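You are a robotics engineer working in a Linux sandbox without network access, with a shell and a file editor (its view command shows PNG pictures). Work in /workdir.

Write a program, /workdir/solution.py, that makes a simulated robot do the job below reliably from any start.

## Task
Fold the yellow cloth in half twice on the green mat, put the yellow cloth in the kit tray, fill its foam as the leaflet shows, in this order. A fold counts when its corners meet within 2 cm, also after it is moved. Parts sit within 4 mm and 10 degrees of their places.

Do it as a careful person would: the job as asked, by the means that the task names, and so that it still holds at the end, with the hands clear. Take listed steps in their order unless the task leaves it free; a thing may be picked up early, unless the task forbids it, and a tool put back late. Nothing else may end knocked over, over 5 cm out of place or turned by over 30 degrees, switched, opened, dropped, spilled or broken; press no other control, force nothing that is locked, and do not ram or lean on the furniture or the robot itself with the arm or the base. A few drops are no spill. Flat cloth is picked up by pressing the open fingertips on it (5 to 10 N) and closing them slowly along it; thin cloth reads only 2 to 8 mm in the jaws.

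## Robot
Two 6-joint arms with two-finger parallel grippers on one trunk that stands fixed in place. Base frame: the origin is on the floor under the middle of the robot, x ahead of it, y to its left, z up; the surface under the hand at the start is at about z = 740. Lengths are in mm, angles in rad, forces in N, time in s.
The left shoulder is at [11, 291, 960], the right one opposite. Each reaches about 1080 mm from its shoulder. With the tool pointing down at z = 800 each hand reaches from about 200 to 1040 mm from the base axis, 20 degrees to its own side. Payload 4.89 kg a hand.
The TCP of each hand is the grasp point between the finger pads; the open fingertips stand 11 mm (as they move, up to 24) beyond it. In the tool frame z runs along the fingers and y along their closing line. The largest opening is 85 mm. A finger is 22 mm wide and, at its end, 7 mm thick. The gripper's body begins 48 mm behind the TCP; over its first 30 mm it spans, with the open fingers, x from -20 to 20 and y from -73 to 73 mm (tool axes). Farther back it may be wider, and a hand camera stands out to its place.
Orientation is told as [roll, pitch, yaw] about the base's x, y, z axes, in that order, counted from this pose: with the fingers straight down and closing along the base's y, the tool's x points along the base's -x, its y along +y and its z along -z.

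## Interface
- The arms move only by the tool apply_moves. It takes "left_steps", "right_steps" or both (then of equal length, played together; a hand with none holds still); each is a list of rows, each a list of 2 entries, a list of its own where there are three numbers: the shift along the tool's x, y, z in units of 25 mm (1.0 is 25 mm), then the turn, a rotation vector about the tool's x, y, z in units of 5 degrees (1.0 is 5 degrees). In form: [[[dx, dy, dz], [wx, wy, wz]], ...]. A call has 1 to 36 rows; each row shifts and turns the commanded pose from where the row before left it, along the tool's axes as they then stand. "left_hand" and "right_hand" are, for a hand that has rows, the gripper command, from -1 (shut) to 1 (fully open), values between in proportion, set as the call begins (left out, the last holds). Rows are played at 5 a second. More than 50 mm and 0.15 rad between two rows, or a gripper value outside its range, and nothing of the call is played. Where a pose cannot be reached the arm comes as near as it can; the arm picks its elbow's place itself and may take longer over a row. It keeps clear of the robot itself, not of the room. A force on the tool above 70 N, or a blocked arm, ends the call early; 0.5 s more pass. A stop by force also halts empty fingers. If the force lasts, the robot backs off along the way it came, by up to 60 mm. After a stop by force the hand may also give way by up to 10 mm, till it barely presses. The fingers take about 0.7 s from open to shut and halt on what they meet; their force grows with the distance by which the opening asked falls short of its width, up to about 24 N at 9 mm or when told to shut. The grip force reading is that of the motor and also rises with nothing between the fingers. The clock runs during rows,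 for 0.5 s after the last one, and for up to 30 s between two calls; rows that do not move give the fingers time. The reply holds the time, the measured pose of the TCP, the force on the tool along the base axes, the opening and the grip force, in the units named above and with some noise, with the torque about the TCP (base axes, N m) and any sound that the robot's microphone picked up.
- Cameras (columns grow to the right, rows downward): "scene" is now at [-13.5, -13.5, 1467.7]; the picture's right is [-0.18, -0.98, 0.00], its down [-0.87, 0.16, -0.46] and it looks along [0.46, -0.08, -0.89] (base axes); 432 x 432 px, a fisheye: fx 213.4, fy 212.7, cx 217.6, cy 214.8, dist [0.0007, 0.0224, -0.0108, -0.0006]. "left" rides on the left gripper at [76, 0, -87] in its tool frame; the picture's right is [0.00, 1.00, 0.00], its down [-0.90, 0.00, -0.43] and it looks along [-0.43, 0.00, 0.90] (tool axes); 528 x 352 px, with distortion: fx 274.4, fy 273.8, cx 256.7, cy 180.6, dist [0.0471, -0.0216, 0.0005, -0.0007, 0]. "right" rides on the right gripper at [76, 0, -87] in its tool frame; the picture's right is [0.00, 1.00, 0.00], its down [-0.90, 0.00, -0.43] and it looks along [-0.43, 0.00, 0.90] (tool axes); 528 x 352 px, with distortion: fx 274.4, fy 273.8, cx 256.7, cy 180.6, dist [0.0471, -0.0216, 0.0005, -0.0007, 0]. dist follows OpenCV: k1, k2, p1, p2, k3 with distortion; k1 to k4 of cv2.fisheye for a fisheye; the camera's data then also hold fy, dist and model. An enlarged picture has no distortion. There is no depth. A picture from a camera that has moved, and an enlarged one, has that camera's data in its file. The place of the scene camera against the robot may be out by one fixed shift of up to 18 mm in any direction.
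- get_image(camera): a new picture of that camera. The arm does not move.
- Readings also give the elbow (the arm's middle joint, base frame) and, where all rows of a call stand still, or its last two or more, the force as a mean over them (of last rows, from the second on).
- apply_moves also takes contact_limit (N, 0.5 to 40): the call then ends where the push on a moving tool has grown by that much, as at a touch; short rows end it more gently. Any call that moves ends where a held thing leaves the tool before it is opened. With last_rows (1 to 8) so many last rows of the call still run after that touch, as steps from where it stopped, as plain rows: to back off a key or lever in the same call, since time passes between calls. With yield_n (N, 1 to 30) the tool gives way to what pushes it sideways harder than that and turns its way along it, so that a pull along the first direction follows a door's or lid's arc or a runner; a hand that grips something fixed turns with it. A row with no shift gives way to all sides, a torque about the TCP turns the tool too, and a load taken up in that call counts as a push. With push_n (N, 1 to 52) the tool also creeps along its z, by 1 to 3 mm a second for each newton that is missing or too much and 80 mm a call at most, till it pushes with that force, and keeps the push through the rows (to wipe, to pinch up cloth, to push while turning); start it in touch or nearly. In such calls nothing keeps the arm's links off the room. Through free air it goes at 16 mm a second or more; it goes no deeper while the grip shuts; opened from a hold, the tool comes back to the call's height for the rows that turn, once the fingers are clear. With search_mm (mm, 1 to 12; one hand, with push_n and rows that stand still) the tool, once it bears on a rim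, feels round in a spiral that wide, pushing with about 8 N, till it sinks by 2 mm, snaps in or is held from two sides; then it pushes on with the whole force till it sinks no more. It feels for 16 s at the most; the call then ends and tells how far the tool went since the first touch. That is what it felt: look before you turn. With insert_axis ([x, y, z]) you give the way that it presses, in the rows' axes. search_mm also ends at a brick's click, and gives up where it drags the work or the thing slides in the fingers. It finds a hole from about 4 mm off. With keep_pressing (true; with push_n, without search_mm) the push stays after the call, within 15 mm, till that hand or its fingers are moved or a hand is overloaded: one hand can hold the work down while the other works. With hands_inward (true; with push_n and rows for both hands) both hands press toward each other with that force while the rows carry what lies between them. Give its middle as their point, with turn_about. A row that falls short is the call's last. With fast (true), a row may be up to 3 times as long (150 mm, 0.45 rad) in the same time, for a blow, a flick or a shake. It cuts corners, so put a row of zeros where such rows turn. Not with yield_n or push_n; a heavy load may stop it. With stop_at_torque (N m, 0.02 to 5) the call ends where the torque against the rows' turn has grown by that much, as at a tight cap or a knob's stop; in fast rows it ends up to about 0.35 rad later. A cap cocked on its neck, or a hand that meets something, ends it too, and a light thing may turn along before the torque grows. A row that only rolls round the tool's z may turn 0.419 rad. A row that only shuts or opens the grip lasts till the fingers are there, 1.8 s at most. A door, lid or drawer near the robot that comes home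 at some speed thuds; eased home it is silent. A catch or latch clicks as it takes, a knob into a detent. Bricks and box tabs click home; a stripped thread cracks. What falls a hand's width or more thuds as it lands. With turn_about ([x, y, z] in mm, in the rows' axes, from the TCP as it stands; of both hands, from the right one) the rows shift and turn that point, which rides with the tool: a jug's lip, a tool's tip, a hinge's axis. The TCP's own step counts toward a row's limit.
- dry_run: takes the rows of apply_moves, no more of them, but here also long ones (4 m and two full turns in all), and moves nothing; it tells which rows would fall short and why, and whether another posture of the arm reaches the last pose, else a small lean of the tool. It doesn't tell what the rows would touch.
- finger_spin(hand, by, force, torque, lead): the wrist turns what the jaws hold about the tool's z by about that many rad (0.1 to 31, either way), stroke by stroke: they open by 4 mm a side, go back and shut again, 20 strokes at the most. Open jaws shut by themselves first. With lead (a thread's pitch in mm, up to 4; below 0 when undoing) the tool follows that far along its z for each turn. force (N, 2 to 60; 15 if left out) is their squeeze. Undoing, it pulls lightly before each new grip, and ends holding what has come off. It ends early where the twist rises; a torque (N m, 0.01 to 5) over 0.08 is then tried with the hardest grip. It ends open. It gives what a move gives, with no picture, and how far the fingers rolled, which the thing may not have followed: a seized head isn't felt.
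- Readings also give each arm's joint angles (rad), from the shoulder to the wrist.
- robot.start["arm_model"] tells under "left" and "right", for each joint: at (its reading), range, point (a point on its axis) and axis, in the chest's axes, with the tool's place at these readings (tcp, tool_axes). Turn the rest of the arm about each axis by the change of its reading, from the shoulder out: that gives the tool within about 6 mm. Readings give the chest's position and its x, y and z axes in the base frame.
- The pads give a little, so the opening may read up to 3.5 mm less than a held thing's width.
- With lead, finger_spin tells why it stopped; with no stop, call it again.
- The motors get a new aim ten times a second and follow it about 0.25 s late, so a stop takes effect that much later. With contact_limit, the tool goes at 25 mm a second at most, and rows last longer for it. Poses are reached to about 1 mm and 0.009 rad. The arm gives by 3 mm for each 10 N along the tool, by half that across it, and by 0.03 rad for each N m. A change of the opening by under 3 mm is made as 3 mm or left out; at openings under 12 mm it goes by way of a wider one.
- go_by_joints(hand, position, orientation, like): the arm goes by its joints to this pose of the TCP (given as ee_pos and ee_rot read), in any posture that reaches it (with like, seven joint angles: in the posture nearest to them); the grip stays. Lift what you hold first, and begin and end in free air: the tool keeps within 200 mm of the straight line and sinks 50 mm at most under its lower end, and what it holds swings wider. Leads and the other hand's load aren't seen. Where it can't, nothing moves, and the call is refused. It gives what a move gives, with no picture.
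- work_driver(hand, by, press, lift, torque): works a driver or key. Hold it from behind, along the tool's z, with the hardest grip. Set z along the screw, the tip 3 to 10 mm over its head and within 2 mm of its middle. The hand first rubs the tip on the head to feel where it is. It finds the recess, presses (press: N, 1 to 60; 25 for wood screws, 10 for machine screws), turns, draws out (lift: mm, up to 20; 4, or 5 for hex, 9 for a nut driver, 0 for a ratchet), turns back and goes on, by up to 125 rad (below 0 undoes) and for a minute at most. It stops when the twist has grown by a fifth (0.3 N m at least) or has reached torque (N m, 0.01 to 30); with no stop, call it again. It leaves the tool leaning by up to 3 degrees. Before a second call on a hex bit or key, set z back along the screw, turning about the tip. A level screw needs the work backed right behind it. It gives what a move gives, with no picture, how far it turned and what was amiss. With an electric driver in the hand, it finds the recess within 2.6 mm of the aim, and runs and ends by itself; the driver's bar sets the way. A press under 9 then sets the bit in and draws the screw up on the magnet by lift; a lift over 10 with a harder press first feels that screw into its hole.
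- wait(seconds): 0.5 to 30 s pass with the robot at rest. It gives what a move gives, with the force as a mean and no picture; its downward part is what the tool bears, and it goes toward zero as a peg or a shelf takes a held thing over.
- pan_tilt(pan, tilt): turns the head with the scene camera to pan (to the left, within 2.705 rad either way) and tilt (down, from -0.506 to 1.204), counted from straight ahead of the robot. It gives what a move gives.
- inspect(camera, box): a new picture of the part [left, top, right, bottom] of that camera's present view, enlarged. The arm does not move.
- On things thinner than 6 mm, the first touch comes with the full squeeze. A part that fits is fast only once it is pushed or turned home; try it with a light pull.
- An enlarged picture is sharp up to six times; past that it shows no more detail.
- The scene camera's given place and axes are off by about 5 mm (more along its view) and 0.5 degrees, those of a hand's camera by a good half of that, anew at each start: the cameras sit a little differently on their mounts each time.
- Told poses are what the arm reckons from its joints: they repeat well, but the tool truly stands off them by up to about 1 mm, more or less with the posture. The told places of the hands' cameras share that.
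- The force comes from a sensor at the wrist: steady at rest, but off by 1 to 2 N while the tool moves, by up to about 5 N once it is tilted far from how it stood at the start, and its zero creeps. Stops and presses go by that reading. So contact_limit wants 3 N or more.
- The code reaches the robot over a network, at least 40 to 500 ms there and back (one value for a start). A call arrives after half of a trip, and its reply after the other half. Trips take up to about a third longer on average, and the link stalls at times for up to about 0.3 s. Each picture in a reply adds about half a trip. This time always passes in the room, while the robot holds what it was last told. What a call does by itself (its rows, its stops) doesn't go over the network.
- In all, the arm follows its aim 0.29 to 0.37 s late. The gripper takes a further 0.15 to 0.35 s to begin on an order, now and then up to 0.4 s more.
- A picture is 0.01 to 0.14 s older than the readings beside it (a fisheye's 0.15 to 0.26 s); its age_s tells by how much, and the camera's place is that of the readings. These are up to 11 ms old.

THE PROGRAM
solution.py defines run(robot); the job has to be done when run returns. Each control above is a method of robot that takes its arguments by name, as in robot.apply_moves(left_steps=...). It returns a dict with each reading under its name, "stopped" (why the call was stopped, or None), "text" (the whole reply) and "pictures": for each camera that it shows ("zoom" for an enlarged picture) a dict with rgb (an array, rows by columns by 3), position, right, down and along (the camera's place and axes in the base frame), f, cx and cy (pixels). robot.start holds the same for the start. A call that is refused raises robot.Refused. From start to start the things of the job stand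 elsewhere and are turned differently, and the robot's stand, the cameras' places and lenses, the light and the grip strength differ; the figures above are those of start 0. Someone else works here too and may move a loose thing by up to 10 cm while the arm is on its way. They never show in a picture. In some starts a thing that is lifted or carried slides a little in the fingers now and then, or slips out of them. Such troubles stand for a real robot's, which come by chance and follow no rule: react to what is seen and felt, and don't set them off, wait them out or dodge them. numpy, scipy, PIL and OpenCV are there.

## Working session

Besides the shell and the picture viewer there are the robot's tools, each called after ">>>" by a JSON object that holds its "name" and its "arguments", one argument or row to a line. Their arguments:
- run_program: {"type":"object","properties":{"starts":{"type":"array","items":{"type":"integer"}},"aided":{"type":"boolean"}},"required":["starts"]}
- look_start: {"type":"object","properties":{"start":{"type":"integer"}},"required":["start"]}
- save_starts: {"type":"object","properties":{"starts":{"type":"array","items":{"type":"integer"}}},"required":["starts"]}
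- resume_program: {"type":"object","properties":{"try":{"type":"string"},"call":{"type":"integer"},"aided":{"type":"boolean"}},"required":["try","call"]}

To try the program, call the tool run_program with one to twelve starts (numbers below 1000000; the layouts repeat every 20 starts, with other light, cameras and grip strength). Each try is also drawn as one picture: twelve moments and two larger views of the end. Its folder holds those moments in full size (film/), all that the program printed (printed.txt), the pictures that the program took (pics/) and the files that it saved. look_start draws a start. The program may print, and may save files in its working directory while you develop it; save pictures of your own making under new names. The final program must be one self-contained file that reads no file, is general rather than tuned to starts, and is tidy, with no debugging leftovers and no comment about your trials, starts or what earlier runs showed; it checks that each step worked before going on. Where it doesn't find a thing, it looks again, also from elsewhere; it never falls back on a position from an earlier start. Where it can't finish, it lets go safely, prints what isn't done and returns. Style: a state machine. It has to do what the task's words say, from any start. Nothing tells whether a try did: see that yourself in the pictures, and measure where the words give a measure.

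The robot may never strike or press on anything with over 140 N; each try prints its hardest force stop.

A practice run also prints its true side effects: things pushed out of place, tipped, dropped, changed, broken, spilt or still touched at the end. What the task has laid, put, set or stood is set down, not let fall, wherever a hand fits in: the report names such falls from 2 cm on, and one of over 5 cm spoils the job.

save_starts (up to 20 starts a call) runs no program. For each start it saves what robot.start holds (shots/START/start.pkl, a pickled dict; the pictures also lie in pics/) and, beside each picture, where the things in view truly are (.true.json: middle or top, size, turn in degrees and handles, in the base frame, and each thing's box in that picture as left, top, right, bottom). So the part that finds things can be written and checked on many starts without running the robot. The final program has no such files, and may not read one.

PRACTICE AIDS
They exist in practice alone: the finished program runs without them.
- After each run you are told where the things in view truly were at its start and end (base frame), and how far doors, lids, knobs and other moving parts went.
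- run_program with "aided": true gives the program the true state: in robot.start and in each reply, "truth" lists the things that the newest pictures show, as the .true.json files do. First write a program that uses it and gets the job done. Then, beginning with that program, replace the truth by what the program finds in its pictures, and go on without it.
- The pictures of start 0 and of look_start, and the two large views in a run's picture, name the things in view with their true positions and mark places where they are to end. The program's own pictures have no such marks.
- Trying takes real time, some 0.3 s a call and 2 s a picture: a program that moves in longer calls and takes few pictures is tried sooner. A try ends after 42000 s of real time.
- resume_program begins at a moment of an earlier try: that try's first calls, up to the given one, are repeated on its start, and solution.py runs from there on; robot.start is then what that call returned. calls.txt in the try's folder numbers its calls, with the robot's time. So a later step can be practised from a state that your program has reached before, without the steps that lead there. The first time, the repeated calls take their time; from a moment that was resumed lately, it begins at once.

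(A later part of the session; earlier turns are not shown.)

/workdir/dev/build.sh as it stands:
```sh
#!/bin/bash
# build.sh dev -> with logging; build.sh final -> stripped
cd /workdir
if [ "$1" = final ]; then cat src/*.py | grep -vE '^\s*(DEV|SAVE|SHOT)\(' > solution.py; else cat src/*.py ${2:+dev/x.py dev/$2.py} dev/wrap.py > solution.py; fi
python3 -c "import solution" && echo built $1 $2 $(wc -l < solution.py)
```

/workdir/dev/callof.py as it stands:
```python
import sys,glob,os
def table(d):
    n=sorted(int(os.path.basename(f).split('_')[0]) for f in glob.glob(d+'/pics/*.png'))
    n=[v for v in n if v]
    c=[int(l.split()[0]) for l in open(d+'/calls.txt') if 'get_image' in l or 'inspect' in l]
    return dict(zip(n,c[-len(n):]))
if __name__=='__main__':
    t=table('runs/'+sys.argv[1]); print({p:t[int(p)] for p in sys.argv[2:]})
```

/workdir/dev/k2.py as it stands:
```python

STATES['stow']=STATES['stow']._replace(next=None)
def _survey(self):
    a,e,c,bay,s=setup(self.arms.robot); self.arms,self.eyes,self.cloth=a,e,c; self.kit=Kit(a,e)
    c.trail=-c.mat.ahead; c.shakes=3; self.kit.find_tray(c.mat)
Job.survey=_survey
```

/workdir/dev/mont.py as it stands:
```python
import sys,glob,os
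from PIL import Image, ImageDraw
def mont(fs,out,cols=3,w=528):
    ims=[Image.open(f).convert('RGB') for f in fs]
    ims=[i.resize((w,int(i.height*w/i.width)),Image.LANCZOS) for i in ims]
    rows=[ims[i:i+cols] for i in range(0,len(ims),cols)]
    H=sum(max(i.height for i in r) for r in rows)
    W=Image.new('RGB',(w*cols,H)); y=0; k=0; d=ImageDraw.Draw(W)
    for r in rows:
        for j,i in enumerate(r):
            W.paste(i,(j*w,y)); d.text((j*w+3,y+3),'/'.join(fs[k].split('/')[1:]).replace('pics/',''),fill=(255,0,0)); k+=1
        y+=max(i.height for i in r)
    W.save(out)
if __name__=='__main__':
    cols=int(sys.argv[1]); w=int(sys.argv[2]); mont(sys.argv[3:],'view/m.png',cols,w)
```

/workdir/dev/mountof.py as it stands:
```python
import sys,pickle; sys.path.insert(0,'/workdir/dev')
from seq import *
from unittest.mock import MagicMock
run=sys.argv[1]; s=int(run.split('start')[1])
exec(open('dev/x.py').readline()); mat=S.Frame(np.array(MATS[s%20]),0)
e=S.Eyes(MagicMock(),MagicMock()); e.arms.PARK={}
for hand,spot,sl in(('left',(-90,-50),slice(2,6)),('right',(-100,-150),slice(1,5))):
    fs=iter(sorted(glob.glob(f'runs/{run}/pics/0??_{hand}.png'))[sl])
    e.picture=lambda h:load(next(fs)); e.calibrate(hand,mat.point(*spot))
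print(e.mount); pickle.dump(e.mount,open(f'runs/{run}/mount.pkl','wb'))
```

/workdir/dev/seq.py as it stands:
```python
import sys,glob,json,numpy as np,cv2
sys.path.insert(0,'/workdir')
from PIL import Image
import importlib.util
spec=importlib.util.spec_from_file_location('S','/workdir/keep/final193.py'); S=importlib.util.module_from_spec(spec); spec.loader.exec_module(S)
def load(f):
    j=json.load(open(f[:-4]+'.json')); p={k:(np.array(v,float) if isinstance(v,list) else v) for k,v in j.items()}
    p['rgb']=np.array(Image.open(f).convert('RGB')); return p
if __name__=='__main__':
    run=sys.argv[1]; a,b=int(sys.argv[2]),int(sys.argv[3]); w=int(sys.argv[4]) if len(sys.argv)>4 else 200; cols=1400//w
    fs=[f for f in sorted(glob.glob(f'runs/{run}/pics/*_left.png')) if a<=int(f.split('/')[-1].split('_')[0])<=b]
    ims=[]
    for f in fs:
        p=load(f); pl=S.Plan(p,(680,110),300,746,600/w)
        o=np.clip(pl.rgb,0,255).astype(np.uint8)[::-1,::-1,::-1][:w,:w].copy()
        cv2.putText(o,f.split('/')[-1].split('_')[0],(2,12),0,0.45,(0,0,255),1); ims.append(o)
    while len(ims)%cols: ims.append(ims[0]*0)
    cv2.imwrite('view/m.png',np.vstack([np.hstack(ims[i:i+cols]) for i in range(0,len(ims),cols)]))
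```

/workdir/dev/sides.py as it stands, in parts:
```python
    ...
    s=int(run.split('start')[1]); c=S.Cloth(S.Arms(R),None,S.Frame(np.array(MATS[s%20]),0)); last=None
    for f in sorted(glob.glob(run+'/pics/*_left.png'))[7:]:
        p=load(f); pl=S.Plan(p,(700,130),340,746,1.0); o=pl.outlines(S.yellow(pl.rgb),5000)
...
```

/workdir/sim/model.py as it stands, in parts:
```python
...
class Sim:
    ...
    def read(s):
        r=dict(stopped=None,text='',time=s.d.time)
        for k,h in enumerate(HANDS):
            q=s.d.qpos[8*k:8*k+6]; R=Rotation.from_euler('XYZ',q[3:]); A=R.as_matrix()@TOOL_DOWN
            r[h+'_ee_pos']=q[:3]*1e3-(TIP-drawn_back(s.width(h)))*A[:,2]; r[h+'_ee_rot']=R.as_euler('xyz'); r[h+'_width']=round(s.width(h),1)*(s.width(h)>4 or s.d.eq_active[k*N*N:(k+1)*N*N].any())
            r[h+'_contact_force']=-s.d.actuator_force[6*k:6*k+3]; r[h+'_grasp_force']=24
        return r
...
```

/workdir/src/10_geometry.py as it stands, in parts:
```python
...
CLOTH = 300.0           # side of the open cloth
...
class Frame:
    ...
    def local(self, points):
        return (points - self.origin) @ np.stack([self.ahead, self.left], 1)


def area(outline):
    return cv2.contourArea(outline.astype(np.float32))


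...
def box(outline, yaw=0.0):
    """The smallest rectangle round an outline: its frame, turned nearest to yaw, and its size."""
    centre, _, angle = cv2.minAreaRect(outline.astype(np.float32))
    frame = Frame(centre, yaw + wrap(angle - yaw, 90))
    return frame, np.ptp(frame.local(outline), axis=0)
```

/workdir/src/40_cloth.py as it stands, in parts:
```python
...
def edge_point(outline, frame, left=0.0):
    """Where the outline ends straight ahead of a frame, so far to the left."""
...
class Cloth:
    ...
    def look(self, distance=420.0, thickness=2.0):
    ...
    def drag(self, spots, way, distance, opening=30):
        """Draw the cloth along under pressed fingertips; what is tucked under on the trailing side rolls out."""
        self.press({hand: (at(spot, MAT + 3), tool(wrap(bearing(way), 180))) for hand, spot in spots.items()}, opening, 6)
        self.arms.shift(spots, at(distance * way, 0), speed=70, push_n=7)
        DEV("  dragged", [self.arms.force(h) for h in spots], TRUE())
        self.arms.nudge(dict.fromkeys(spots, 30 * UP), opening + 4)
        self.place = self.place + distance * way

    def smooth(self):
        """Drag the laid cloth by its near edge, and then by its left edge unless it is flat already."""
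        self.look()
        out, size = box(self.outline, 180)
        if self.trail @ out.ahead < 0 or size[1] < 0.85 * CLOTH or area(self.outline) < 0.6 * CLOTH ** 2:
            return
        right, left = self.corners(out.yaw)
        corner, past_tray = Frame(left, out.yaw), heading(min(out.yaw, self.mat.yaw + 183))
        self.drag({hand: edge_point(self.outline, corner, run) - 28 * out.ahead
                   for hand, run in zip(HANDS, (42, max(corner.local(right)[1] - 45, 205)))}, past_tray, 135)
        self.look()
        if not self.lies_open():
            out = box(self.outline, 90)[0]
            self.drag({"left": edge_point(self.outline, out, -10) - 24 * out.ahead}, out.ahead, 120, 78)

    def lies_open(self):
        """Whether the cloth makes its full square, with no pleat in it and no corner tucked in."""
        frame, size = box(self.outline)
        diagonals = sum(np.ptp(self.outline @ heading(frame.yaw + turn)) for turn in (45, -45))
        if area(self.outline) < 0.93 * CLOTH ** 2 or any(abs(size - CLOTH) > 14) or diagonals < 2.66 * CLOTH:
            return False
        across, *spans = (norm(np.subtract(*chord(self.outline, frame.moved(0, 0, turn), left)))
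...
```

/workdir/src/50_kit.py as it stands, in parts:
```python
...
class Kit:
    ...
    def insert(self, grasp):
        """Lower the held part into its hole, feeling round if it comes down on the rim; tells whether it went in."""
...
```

>>> {"name": "resume_program", "arguments": {
  "try": "193_start137",
  "call": 186,
  "aided": true
}}

```text
start 137: the program ran to its end; ended at 362 s after 18 calls; force stops 0; side effects: none; picture: runs/200_start137/film.png
truly, at the start (base frame, mm): yellow cloth middle [732.0, 137.0, 756.0], its own corners [[721.0, 175.0, 745.0], [654.0, 143.0, 745.0], [838.0, 77.0, 745.0], [859.0, 221.0, 745.0]], 36% lying open; green mat top [675.0, 130.0, 744.0], turned 90.0 degrees; kit tray top [580.0, -240.0, 744.0], turned -90.0 degrees; blue spray bottle middle [757.0, -463.0, 789.0], turned 79.0 degrees; red primer bottle middle [721.0, -408.0, 774.0], turned -75.0 degrees; green wax tube middle [643.0, -397.0, 780.0], turned 21.0 degrees; pocket squeegee middle [509.0, -395.0, 789.0], turned -90.0 degrees; felt block middle [614.0, -513.0, 770.0], turned -19.0 degrees; kit tray middle [630.0, -240.0, 755.0], turned -90.0 degrees
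truly, at the end (base frame, mm): yellow cloth middle [628.0, 67.0, 746.0], its own corners [[500.0, 213.0, 745.0], [766.0, 213.0, 750.0], [772.0, -79.0, 745.0], [483.0, -78.0, 746.0]], 97% lying open; green mat top [675.0, 130.0, 744.0], turned 90.0 degrees; kit tray top [580.0, -240.0, 744.0], turned -90.0 degrees; blue spray bottle middle [757.0, -463.0, 789.0], turned 79.0 degrees; red primer bottle middle [721.0, -408.0, 774.0], turned -75.0 degrees; green wax tube middle [643.0, -397.0, 780.0], turned 21.0 degrees; pocket squeegee middle [509.0, -395.0, 789.0], turned -90.0 degrees; felt block middle [614.0, -513.0, 770.0], turned -19.0 degrees; kit tray middle [630.0, -240.0, 755.0], turned -90.0 degrees; cleaning kit leaflet middle [926.0, -372.0, 873.0], turned -90.0 degrees
```

>>> {"name": "resume_program", "arguments": {
  "try": "194_start143",
  "call": 134,
  "aided": true
}}

```text
start 143: the program ran to its end; ended at 315 s after 30 calls; force stops 0; side effects: none; picture: runs/201_start143/film.png
truly, at the start (base frame, mm): yellow cloth middle [759.0, 264.0, 759.0], its own corners [[720.0, 332.0, 761.0], [681.0, 265.0, 745.0], [849.0, 172.0, 746.0], [891.0, 317.0, 745.0]], 32% lying open; green mat top [725.0, 180.0, 744.0], turned 90.0 degrees; kit tray top [630.0, -190.0, 744.0], turned -90.0 degrees; blue spray bottle middle [647.0, -430.0, 789.0], turned -131.0 degrees; red primer bottle middle [664.0, -379.0, 774.0], turned -6.0 degrees; green wax tube middle [808.0, -373.0, 780.0], turned 58.0 degrees; pocket squeegee middle [559.0, -345.0, 789.0], turned -90.0 degrees; felt block middle [470.0, -422.0, 770.0], turned -134.0 degrees; kit tray middle [680.0, -190.0, 755.0], turned -90.0 degrees
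truly, at the end (base frame, mm): yellow cloth middle [819.0, 119.0, 752.0], its own corners [[679.0, 186.0, 746.0], [709.0, -18.0, 745.0], [886.0, 11.0, 748.0], [843.0, 204.0, 745.0]], 68% lying open; green mat top [725.0, 180.0, 744.0], turned 90.0 degrees; kit tray top [630.0, -190.0, 744.0], turned -90.0 degrees; blue spray bottle middle [647.0, -430.0, 789.0], turned -131.0 degrees; red primer bottle middle [664.0, -379.0, 774.0], turned -6.0 degrees; green wax tube middle [808.0, -373.0, 780.0], turned 58.0 degrees; pocket squeegee middle [559.0, -345.0, 789.0], turned -90.0 degrees; felt block middle [470.0, -422.0, 770.0], turned -134.0 degrees; kit tray middle [680.0, -190.0, 755.0], turned -90.0 degrees
```

>>> {"name": "resume_program", "arguments": {
  "try": "188_start124",
  "call": 131,
  "aided": true
}}

```text
start 124: the program ran to its end; ended at 298 s after 28 calls; force stops 0; side effects: none; picture: runs/202_start124/film.png
truly, at the start (base frame, mm): yellow cloth middle [736.0, 213.0, 761.0], its own corners [[699.0, 258.0, 745.0], [664.0, 195.0, 745.0], [850.0, 217.0, 745.0], [798.0, 339.0, 745.0]], 30% lying open; green mat top [675.0, 180.0, 744.0], turned 90.0 degrees; kit tray top [580.0, -190.0, 744.0], turned -90.0 degrees; blue spray bottle middle [733.0, -427.0, 789.0], turned -82.0 degrees; red primer bottle middle [760.0, -358.0, 774.0], turned 19.0 degrees; green wax tube middle [562.0, -344.0, 780.0], turned -133.0 degrees; pocket squeegee middle [509.0, -345.0, 789.0], turned -90.0 degrees; felt block middle [659.0, -347.0, 770.0], turned -109.0 degrees; kit tray middle [630.0, -190.0, 755.0], turned -90.0 degrees
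truly, at the end (base frame, mm): yellow cloth middle [736.0, 112.0, 752.0], its own corners [[606.0, 197.0, 745.0], [613.0, -15.0, 745.0], [809.0, -14.0, 745.0], [768.0, 233.0, 745.0]], 69% lying open; green mat top [675.0, 180.0, 744.0], turned 90.0 degrees; kit tray top [580.0, -190.0, 744.0], turned -90.0 degrees; blue spray bottle middle [733.0, -427.0, 789.0], turned -82.0 degrees; red primer bottle middle [760.0, -358.0, 774.0], turned 19.0 degrees; green wax tube middle [562.0, -344.0, 780.0], turned -133.0 degrees; pocket squeegee middle [509.0, -345.0, 789.0], turned -90.0 degrees; felt block middle [659.0, -347.0, 770.0], turned -109.0 degrees; kit tray middle [630.0, -190.0, 755.0], turned -90.0 degrees; cleaning kit leaflet middle [911.0, -305.0, 873.0], turned -86.0 degrees
```

```bash
cd /workdir; for r in 200_start137 201_start143 202_start124; do echo $r; sed -E 's/([0-9]\.[0-9])[0-9]+/\1/g' runs/$r/res.txt | cut -c1-160; done; python3 dev/mont.py 4 350 runs/20[012]_start*/o*look.png
```

```text
200_start137
5 look 74738 [300. 267.] 0.0 [[504,254,758],[756,245,745],[766,31,745],[486,31,746]] top 768 sp 345
5 right 124.0
13   pressed {'left': 0.7}
14   dragged [array([0.4, 5.8, 7.9])] [[500,213,745],[766,213,750],[772,-79,745],[483,-78,746]] top 756 sp 406
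18 look 86159 [295. 303.] 0.3 [[500,213,745],[766,213,750],[772,-79,745],[483,-78,746]] top 756 sp 406
18   diagonals 808.2 across 300.0 spans [298. 299. 291. 283. 294.] tuck [8.9, 1.8, 3.9, 1.1]
18 True
201_start143
5 look 50716 [271. 230.] 0.3 [[669,202,754],[666,25,745],[864,27,748],[824,205,745]] top 782 sp 262
10   pressed {'left': 3.7}
11   dragged [array([-0.4, -5.2,  7.3])] [[687,191,747],[691,106,745],[890,120,749],[842,219,754]] top 773 sp 215
15 look 43058 [261. 190.] 4.3 [[687,190,745],[691,106,745],[890,120,751],[844,215,754]] top 772 sp 215
15 right 148.4
22   pressed {'left': 2.1}
23   dragged [array([-0.6,  5.7,  8.6])] [[679,186,746],[709,-18,745],[886,12,747],[843,204,745]] top 783 sp 270
30 look 60454 [260. 296.] 5.5 [[679,186,746],[709,-18,745],[886,11,748],[843,204,745]] top 783 sp 271
30 False
202_start124
5 look 54682 [265. 249.] -1.8 [[587,177,745],[587,12,745],[800,3,745],[754,229,745]] top 768 sp 275
12   pressed {'left': 2.3}
13   dragged [array([-0.6, -5.5,  6.7])] [[598,224,748],[609,98,745],[818,94,745],[757,236,745]] top 781 sp 256
17 look 47258 [255. 211.] 0.0 [[598,225,748],[609,98,745],[818,94,745],[757,235,745]] top 781 sp 256
17 right 139.0
23   pressed {'left': 1.9}
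24   dragged [array([0. , 6.5, 7.9])] [[606,197,745],[613,-14,745],[809,-14,745],[768,233,745]] top 779 sp 293
28 look 62850 [248. 294.] 0.9 [[606,197,745],[613,-15,745],[809,-14,745],[768,233,745]] top 780 sp 293
28 False
```

View /workdir/view/m.png

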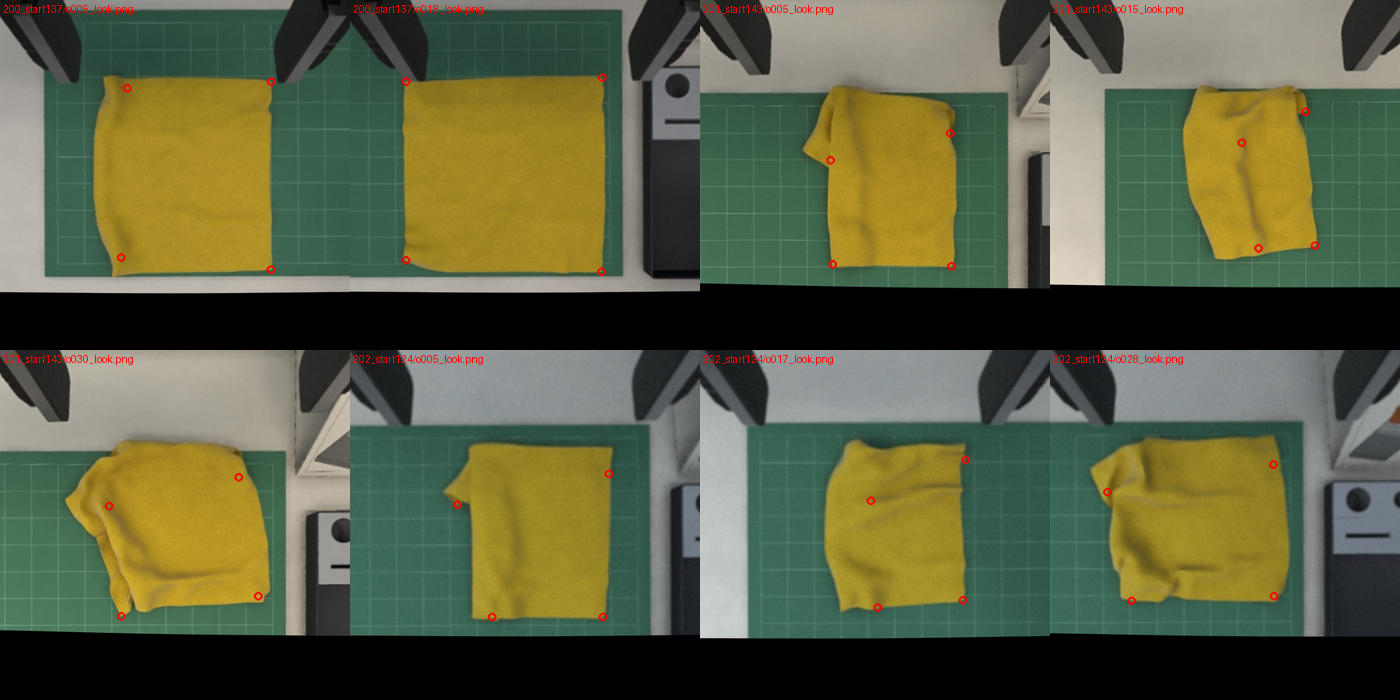

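```bash
cd /workdir && python3 - <<'E'
p='/workdir/src/40_cloth.py'; s=open(p).read()
s=s.replace('''        """Drag the laid cloth by its near edge, and then by its left edge unless it is flat already."""''','''        """Drag the laid cloth by its near edge, then to the left unless it is flat, and back if a side is still tucked under."""''')
s=s.replace('''        if not self.lies_open():
            out = box(self.outline, 90)[0]
            self.drag({"left": edge_point(self.outline, out, -10) - 24 * out.ahead}, out.ahead, 120, 78)
''','''        if not self.lies_open():
            self.drag_aside(90, 120)
            self.look()
            if area(self.outline) < 0.9 * CLOTH ** 2:
                self.drag_aside(-90, np.clip(self.mat.local(self.outline)[:, 1].min() + 225, 1, 120))

    def drag_aside(self, outward, distance):
        out = box(self.outline, outward)[0]
        self.drag({"left": edge_point(self.outline, out, -10) - 24 * out.ahead}, out.ahead, distance, 78)
''')
open(p,'w').write(s)
E
tail -1 runs/200_start137/calls.txt; bash dev/build.sh dev k2
```

```text
204 361.4 s get_image
built dev k2 1776
```

>>> {"name": "resume_program", "arguments": {
  "try": "200_start137",
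  "call": 204,
  "aided": true
}}

```text
start 137: the program ran to its end; ended at 622 s after 136 calls; force stops 0; side effects: none; picture: runs/203_start137/film.png
truly, at the start (base frame, mm): yellow cloth middle [732.0, 137.0, 756.0], its own corners [[721.0, 175.0, 745.0], [654.0, 143.0, 745.0], [838.0, 77.0, 745.0], [859.0, 221.0, 745.0]], 36% lying open; green mat top [675.0, 130.0, 744.0], turned 90.0 degrees; kit tray top [580.0, -240.0, 744.0], turned -90.0 degrees; blue spray bottle middle [757.0, -463.0, 789.0], turned 79.0 degrees; red primer bottle middle [721.0, -408.0, 774.0], turned -75.0 degrees; green wax tube middle [643.0, -397.0, 780.0], turned 21.0 degrees; pocket squeegee middle [509.0, -395.0, 789.0], turned -90.0 degrees; felt block middle [614.0, -513.0, 770.0], turned -19.0 degrees; kit tray middle [630.0, -240.0, 755.0], turned -90.0 degrees
truly, at the end (base frame, mm): yellow cloth middle [577.0, -240.0, 748.0], its own corners [[644.0, -177.0, 747.0], [644.0, -170.0, 749.0], [644.0, -166.0, 751.0], [649.0, -169.0, 753.0]], 25% lying open; green mat top [675.0, 130.0, 744.0], turned 90.0 degrees; kit tray top [580.0, -240.0, 744.0], turned -90.0 degrees; blue spray bottle middle [757.0, -463.0, 789.0], turned 79.0 degrees; red primer bottle middle [721.0, -408.0, 774.0], turned -75.0 degrees; green wax tube middle [643.0, -397.0, 780.0], turned 21.0 degrees; pocket squeegee middle [509.0, -395.0, 789.0], turned -90.0 degrees; felt block middle [614.0, -513.0, 770.0], turned -19.0 degrees; kit tray middle [630.0, -240.0, 755.0], turned -90.0 degrees; brush middle [530.0, 695.0, 749.0], turned -96.0 degrees; wax tin middle [430.0, 685.0, 748.0], turned -100.0 degrees; red pack middle [335.0, 695.0, 748.0], turned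 -87.0 degrees; cleaning kit leaflet middle [926.0, -372.0, 873.0], turned -90.0 degrees
The kit is packed.
```

```bash
cd /workdir; sed -e "s/c.shakes=3; self.kit.find_tray(c.mat)/self.kit.find_tray(c.mat); c.look(); c.drag_aside(-90,np.clip(c.mat.local(c.outline)[:,1].min()+225,1,120))/" dev/k2.py > dev/k8.py; bash dev/build.sh dev k8; python3 dev/mountof.py 194_start142 > /dev/null;  ls runs/194_start142/pics/*_left.png | xargs -n1 basename | tr '\n' ' ' | sed 's/_left.png//g'; python3 - <<'E'
import sys; sys.path.insert(0,'/workdir/dev')
from callof import table
print([kv for kv in table('/workdir/runs/194_start142').items() if 50<kv[0]<200])
E
```

```text
built dev k8 1776
000 007 011 015 018 022 041 051 054 096 112 126 150 153 179 195 208 270 273 286 290 297 314 [(51, 42), (54, 45), (96, 77), (112, 91), (126, 103), (150, 123), (153, 126), (179, 149), (195, 163)]
```

>>> {"name": "resume_program", "arguments": {
  "try": "188_start124",
  "call": 203,
  "aided": true
}}

```text
start 124: the program ran to its end; ended at 819 s after 212 calls; force stops 0; side effects: none; picture: runs/204_start124/film.png
truly, at the start (base frame, mm): yellow cloth middle [736.0, 213.0, 761.0], its own corners [[699.0, 258.0, 745.0], [664.0, 195.0, 745.0], [850.0, 217.0, 745.0], [798.0, 339.0, 745.0]], 30% lying open; green mat top [675.0, 180.0, 744.0], turned 90.0 degrees; kit tray top [580.0, -190.0, 744.0], turned -90.0 degrees; blue spray bottle middle [733.0, -427.0, 789.0], turned -82.0 degrees; red primer bottle middle [760.0, -358.0, 774.0], turned 19.0 degrees; green wax tube middle [562.0, -344.0, 780.0], turned -133.0 degrees; pocket squeegee middle [509.0, -345.0, 789.0], turned -90.0 degrees; felt block middle [659.0, -347.0, 770.0], turned -109.0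 degrees; kit tray middle [630.0, -190.0, 755.0], turned -90.0 degrees
truly, at the end (base frame, mm): yellow cloth middle [577.0, -187.0, 748.0], its own corners [[644.0, -121.0, 745.0], [649.0, -119.0, 747.0], [645.0, -112.0, 747.0], [643.0, -117.0, 746.0]], 27% lying open; green mat top [675.0, 180.0, 744.0], turned 90.0 degrees; kit tray top [580.0, -190.0, 744.0], turned -90.0 degrees; blue spray bottle middle [733.0, -427.0, 789.0], turned -82.0 degrees; red primer bottle middle [760.0, -358.0, 774.0], turned 19.0 degrees; green wax tube middle [562.0, -344.0, 780.0], turned -133.0 degrees; pocket squeegee middle [509.0, -345.0, 789.0], turned -90.0 degrees; felt block middle [659.0, -347.0, 770.0], turned -109.0 degrees; kit tray middle [630.0, -190.0, 755.0], turned -90.0 degrees; cleaning kit leaflet middle [911.0, -305.0, 873.0], turned -86.0 degrees; brush middle [530.0, 745.0, 749.0], turned -96.0 degrees; wax tin middle [430.0, 735.0, 748.0], turned -100.0 degrees
The kit is packed.
```

>>> {"name": "resume_program", "arguments": {
  "try": "194_start142",
  "call": 103,
  "aided": true
}}

```text
start 142: the program ran to its end; ended at 671 s after 247 calls; force stops 0; side effects: none; picture: runs/205_start142/film.png
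truly, at the start (base frame, mm): yellow cloth middle [790.0, 171.0, 758.0], its own corners [[770.0, 222.0, 749.0], [709.0, 186.0, 745.0], [861.0, 68.0, 745.0], [906.0, 219.0, 746.0]], 37% lying open; green mat top [725.0, 180.0, 744.0], turned 90.0 degrees; kit tray top [630.0, -190.0, 744.0], turned -90.0 degrees; blue spray bottle middle [625.0, -347.0, 789.0], turned 179.0 degrees; red primer bottle middle [770.0, -385.0, 774.0], turned 57.0 degrees; green wax tube middle [443.0, -239.0, 780.0], turned 16.0 degrees; pocket squeegee middle [559.0, -345.0, 789.0], turned -90.0 degrees; felt block middle [676.0, -472.0, 770.0], turned -126.0 degrees; kit tray middle [680.0, -190.0, 755.0], turned -90.0 degrees
truly, at the end (base frame, mm): yellow cloth middle [626.0, -192.0, 748.0], its own corners [[695.0, -126.0, 745.0], [700.0, -127.0, 748.0], [697.0, -120.0, 747.0], [693.0, -121.0, 745.0]], 27% lying open; green mat top [725.0, 180.0, 744.0], turned 90.0 degrees; kit tray top [630.0, -190.0, 744.0], turned -90.0 degrees; blue spray bottle middle [625.0, -347.0, 789.0], turned 179.0 degrees; red primer bottle middle [770.0, -385.0, 774.0], turned 57.0 degrees; green wax tube middle [443.0, -239.0, 780.0], turned 16.0 degrees; pocket squeegee middle [559.0, -345.0, 789.0], turned -90.0 degrees; felt block middle [676.0, -472.0, 770.0], turned -126.0 degrees; kit tray middle [680.0, -190.0, 755.0], turned -90.0 degrees; wax tin middle [480.0, 735.0, 748.0], turned -100.0 degrees; brush middle [580.0, 745.0, 749.0], turned -96.0 degrees
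The kit is packed.
```

```bash
cd /workdir; for r in 204_start124 205_start142; do echo $r; grep -E "look|dragged|STATE (shake|fold_once)" runs/$r/res.txt | sed -E 's/([0-9]\.[0-9])[0-9]+/\1/g' | cut -c1-130 | awk '{print} /fold_once/{exit}'; done
```

```text
204_start124
11 look 72198 [296. 265.] 0.0 [[497,287,746],[469,97,742],[754,94,745],[706,299,746]] top 769 sp 321
19   dragged [array([-0.5,  5.9,  7.4])] [[488,256,759],[467,-12,741],[759,-10,745],[726,285,745]] top 771 sp 394
23 look 81137 [294. 303.] 1.9 [[488,256,759],[467,-12,741],[759,-10,745],[726,285,745]] top 771 sp 394
23 STATE shake_out [[488,256,759],[467,-12,741],[759,-10,745],[726,285,745]] top 771 sp 394
43 look 70914 [240. 308.] 2.1 [[527,245,745],[533,-47,745],[712,-38,745],[699,255,751]] top 756 sp 345
46 look 70940 [241. 309.] 2.0 [[527,245,745],[533,-47,745],[712,-38,745],[699,255,751]] top 756 sp 345
46 STATE shake_out [[527,245,745],[533,-47,745],[712,-38,745],[699,255,751]] top 756 sp 345
70 look 73945 [258. 307.] -0.5 [[604,257,753],[588,-31,745],[807,-45,745],[789,249,745]] top 759 sp 364
78   dragged [array([5.1, 0.5, 6.8]), array([5. , 0.3, 6.8])] [[474,257,756],[457,-30,741],[751,-45,745],[768,247,745]] top 756 sp
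82 look 87812 [300. 301.] -2.6 [[472,257,755],[458,-30,741],[750,-45,745],[766,247,745]] top 756 sp 414
85 look 87792 [300. 301.] -2.5 [[472,257,755],[458,-30,741],[750,-45,745],[766,247,745]] top 756 sp 414
85 STATE fold_once [[472,257,755],[458,-30,741],[750,-45,745],[766,247,745]] top 756 sp 414
205_start142
11 look 74198 [290. 296.] 19.0 [[454,285,741],[548,9,745],[815,103,745],[708,229,745]] top 774 sp 404
20   dragged [array([-1. ,  5.8,  6.1])] [[464,246,741],[559,-8,745],[829,74,745],[711,227,745]] top 768 sp 404
24 look 76771 [292. 300.] 19.0 [[464,246,741],[559,-8,745],[829,74,745],[711,227,745]] top 768 sp 404
24 STATE shake_out [[464,246,741],[559,-8,745],[829,74,745],[711,227,745]] top 768 sp 404
65 look 67947 [251. 304.] 3.0 [[521,245,744],[511,-45,747],[721,-16,745],[670,265,746]] top 769 sp 348
68 look 67976 [251. 303.] 3.0 [[521,245,744],[511,-45,747],[721,-16,745],[670,265,746]] top 769 sp 348
68 STATE shake_out [[521,245,744],[511,-45,747],[721,-16,745],[670,265,746]] top 769 sp 348
93 look 68164 [246. 309.] -6.2 [[699,282,745],[663,-10,745],[854,-45,745],[900,210,745]] top 762 sp 362
101   dragged [array([ 4. , -0.2,  6.2]), array([ 5.8, -0.5,  7.1])] [[570,296,745],[533,4,745],[825,-36,745],[860,244,752]] top 7
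105 look 85128 [300. 298.] -9.3 [[570,296,745],[526,27,745],[813,-41,745],[857,244,759]] top 759 sp 415
108 look 85282 [300. 299.] -9.5 [[570,296,745],[526,27,745],[813,-41,745],[857,244,759]] top 759 sp 415
108 STATE fold_once [[570,296,745],[526,27,745],[813,-41,745],[857,244,759]] top 759 sp 415
```

```bash
cd /workdir && bash dev/build.sh final && python3 dev/unused.py; grep -cE '\b(DEV|SAVE|SHOT|TRUE|TRUTH)\b' solution.py; diff solution.py keep/final193.py; cp solution.py keep/final206.py; rm -rf keep/src206; cp -r src keep/src206
```

```text
built final 1657
unused def release 1581
unused def fill 1613
unused def check 1618
default never overridden bluntness depth
leftover? 773 if not self.lies_open():
leftover? 783 def lies_open(self):
leftover? 808 if self.curled_corners(self.allowed_curl) or not self.lies_open():
leftover? 1586 if self.cloth.lies_open():
longest 144
0
763c763
<         """Drag the laid cloth by its near edge, then to the left unless it is flat, and back if a side is still tucked under."""
---
>         """Drag the laid cloth by its near edge, and then by its left edge unless it is flat already."""
774,781c774,775
<             self.drag_aside(90, 120)
<             self.look()
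<             if area(self.outline) < 0.9 * CLOTH ** 2:
<                 self.drag_aside(-90, np.clip(self.mat.local(self.outline)[:, 1].min() + 225, 1, 120))
< 
<     def drag_aside(self, outward, distance):
<         out = box(self.outline, outward)[0]
<         self.drag({"left": edge_point(self.outline, out, -10) - 24 * out.ahead}, out.ahead, distance, 78)
---
>             out = box(self.outline, 90)[0]
>             self.drag({"left": edge_point(self.outline, out, -10) - 24 * out.ahead}, out.ahead, 120, 78)
```

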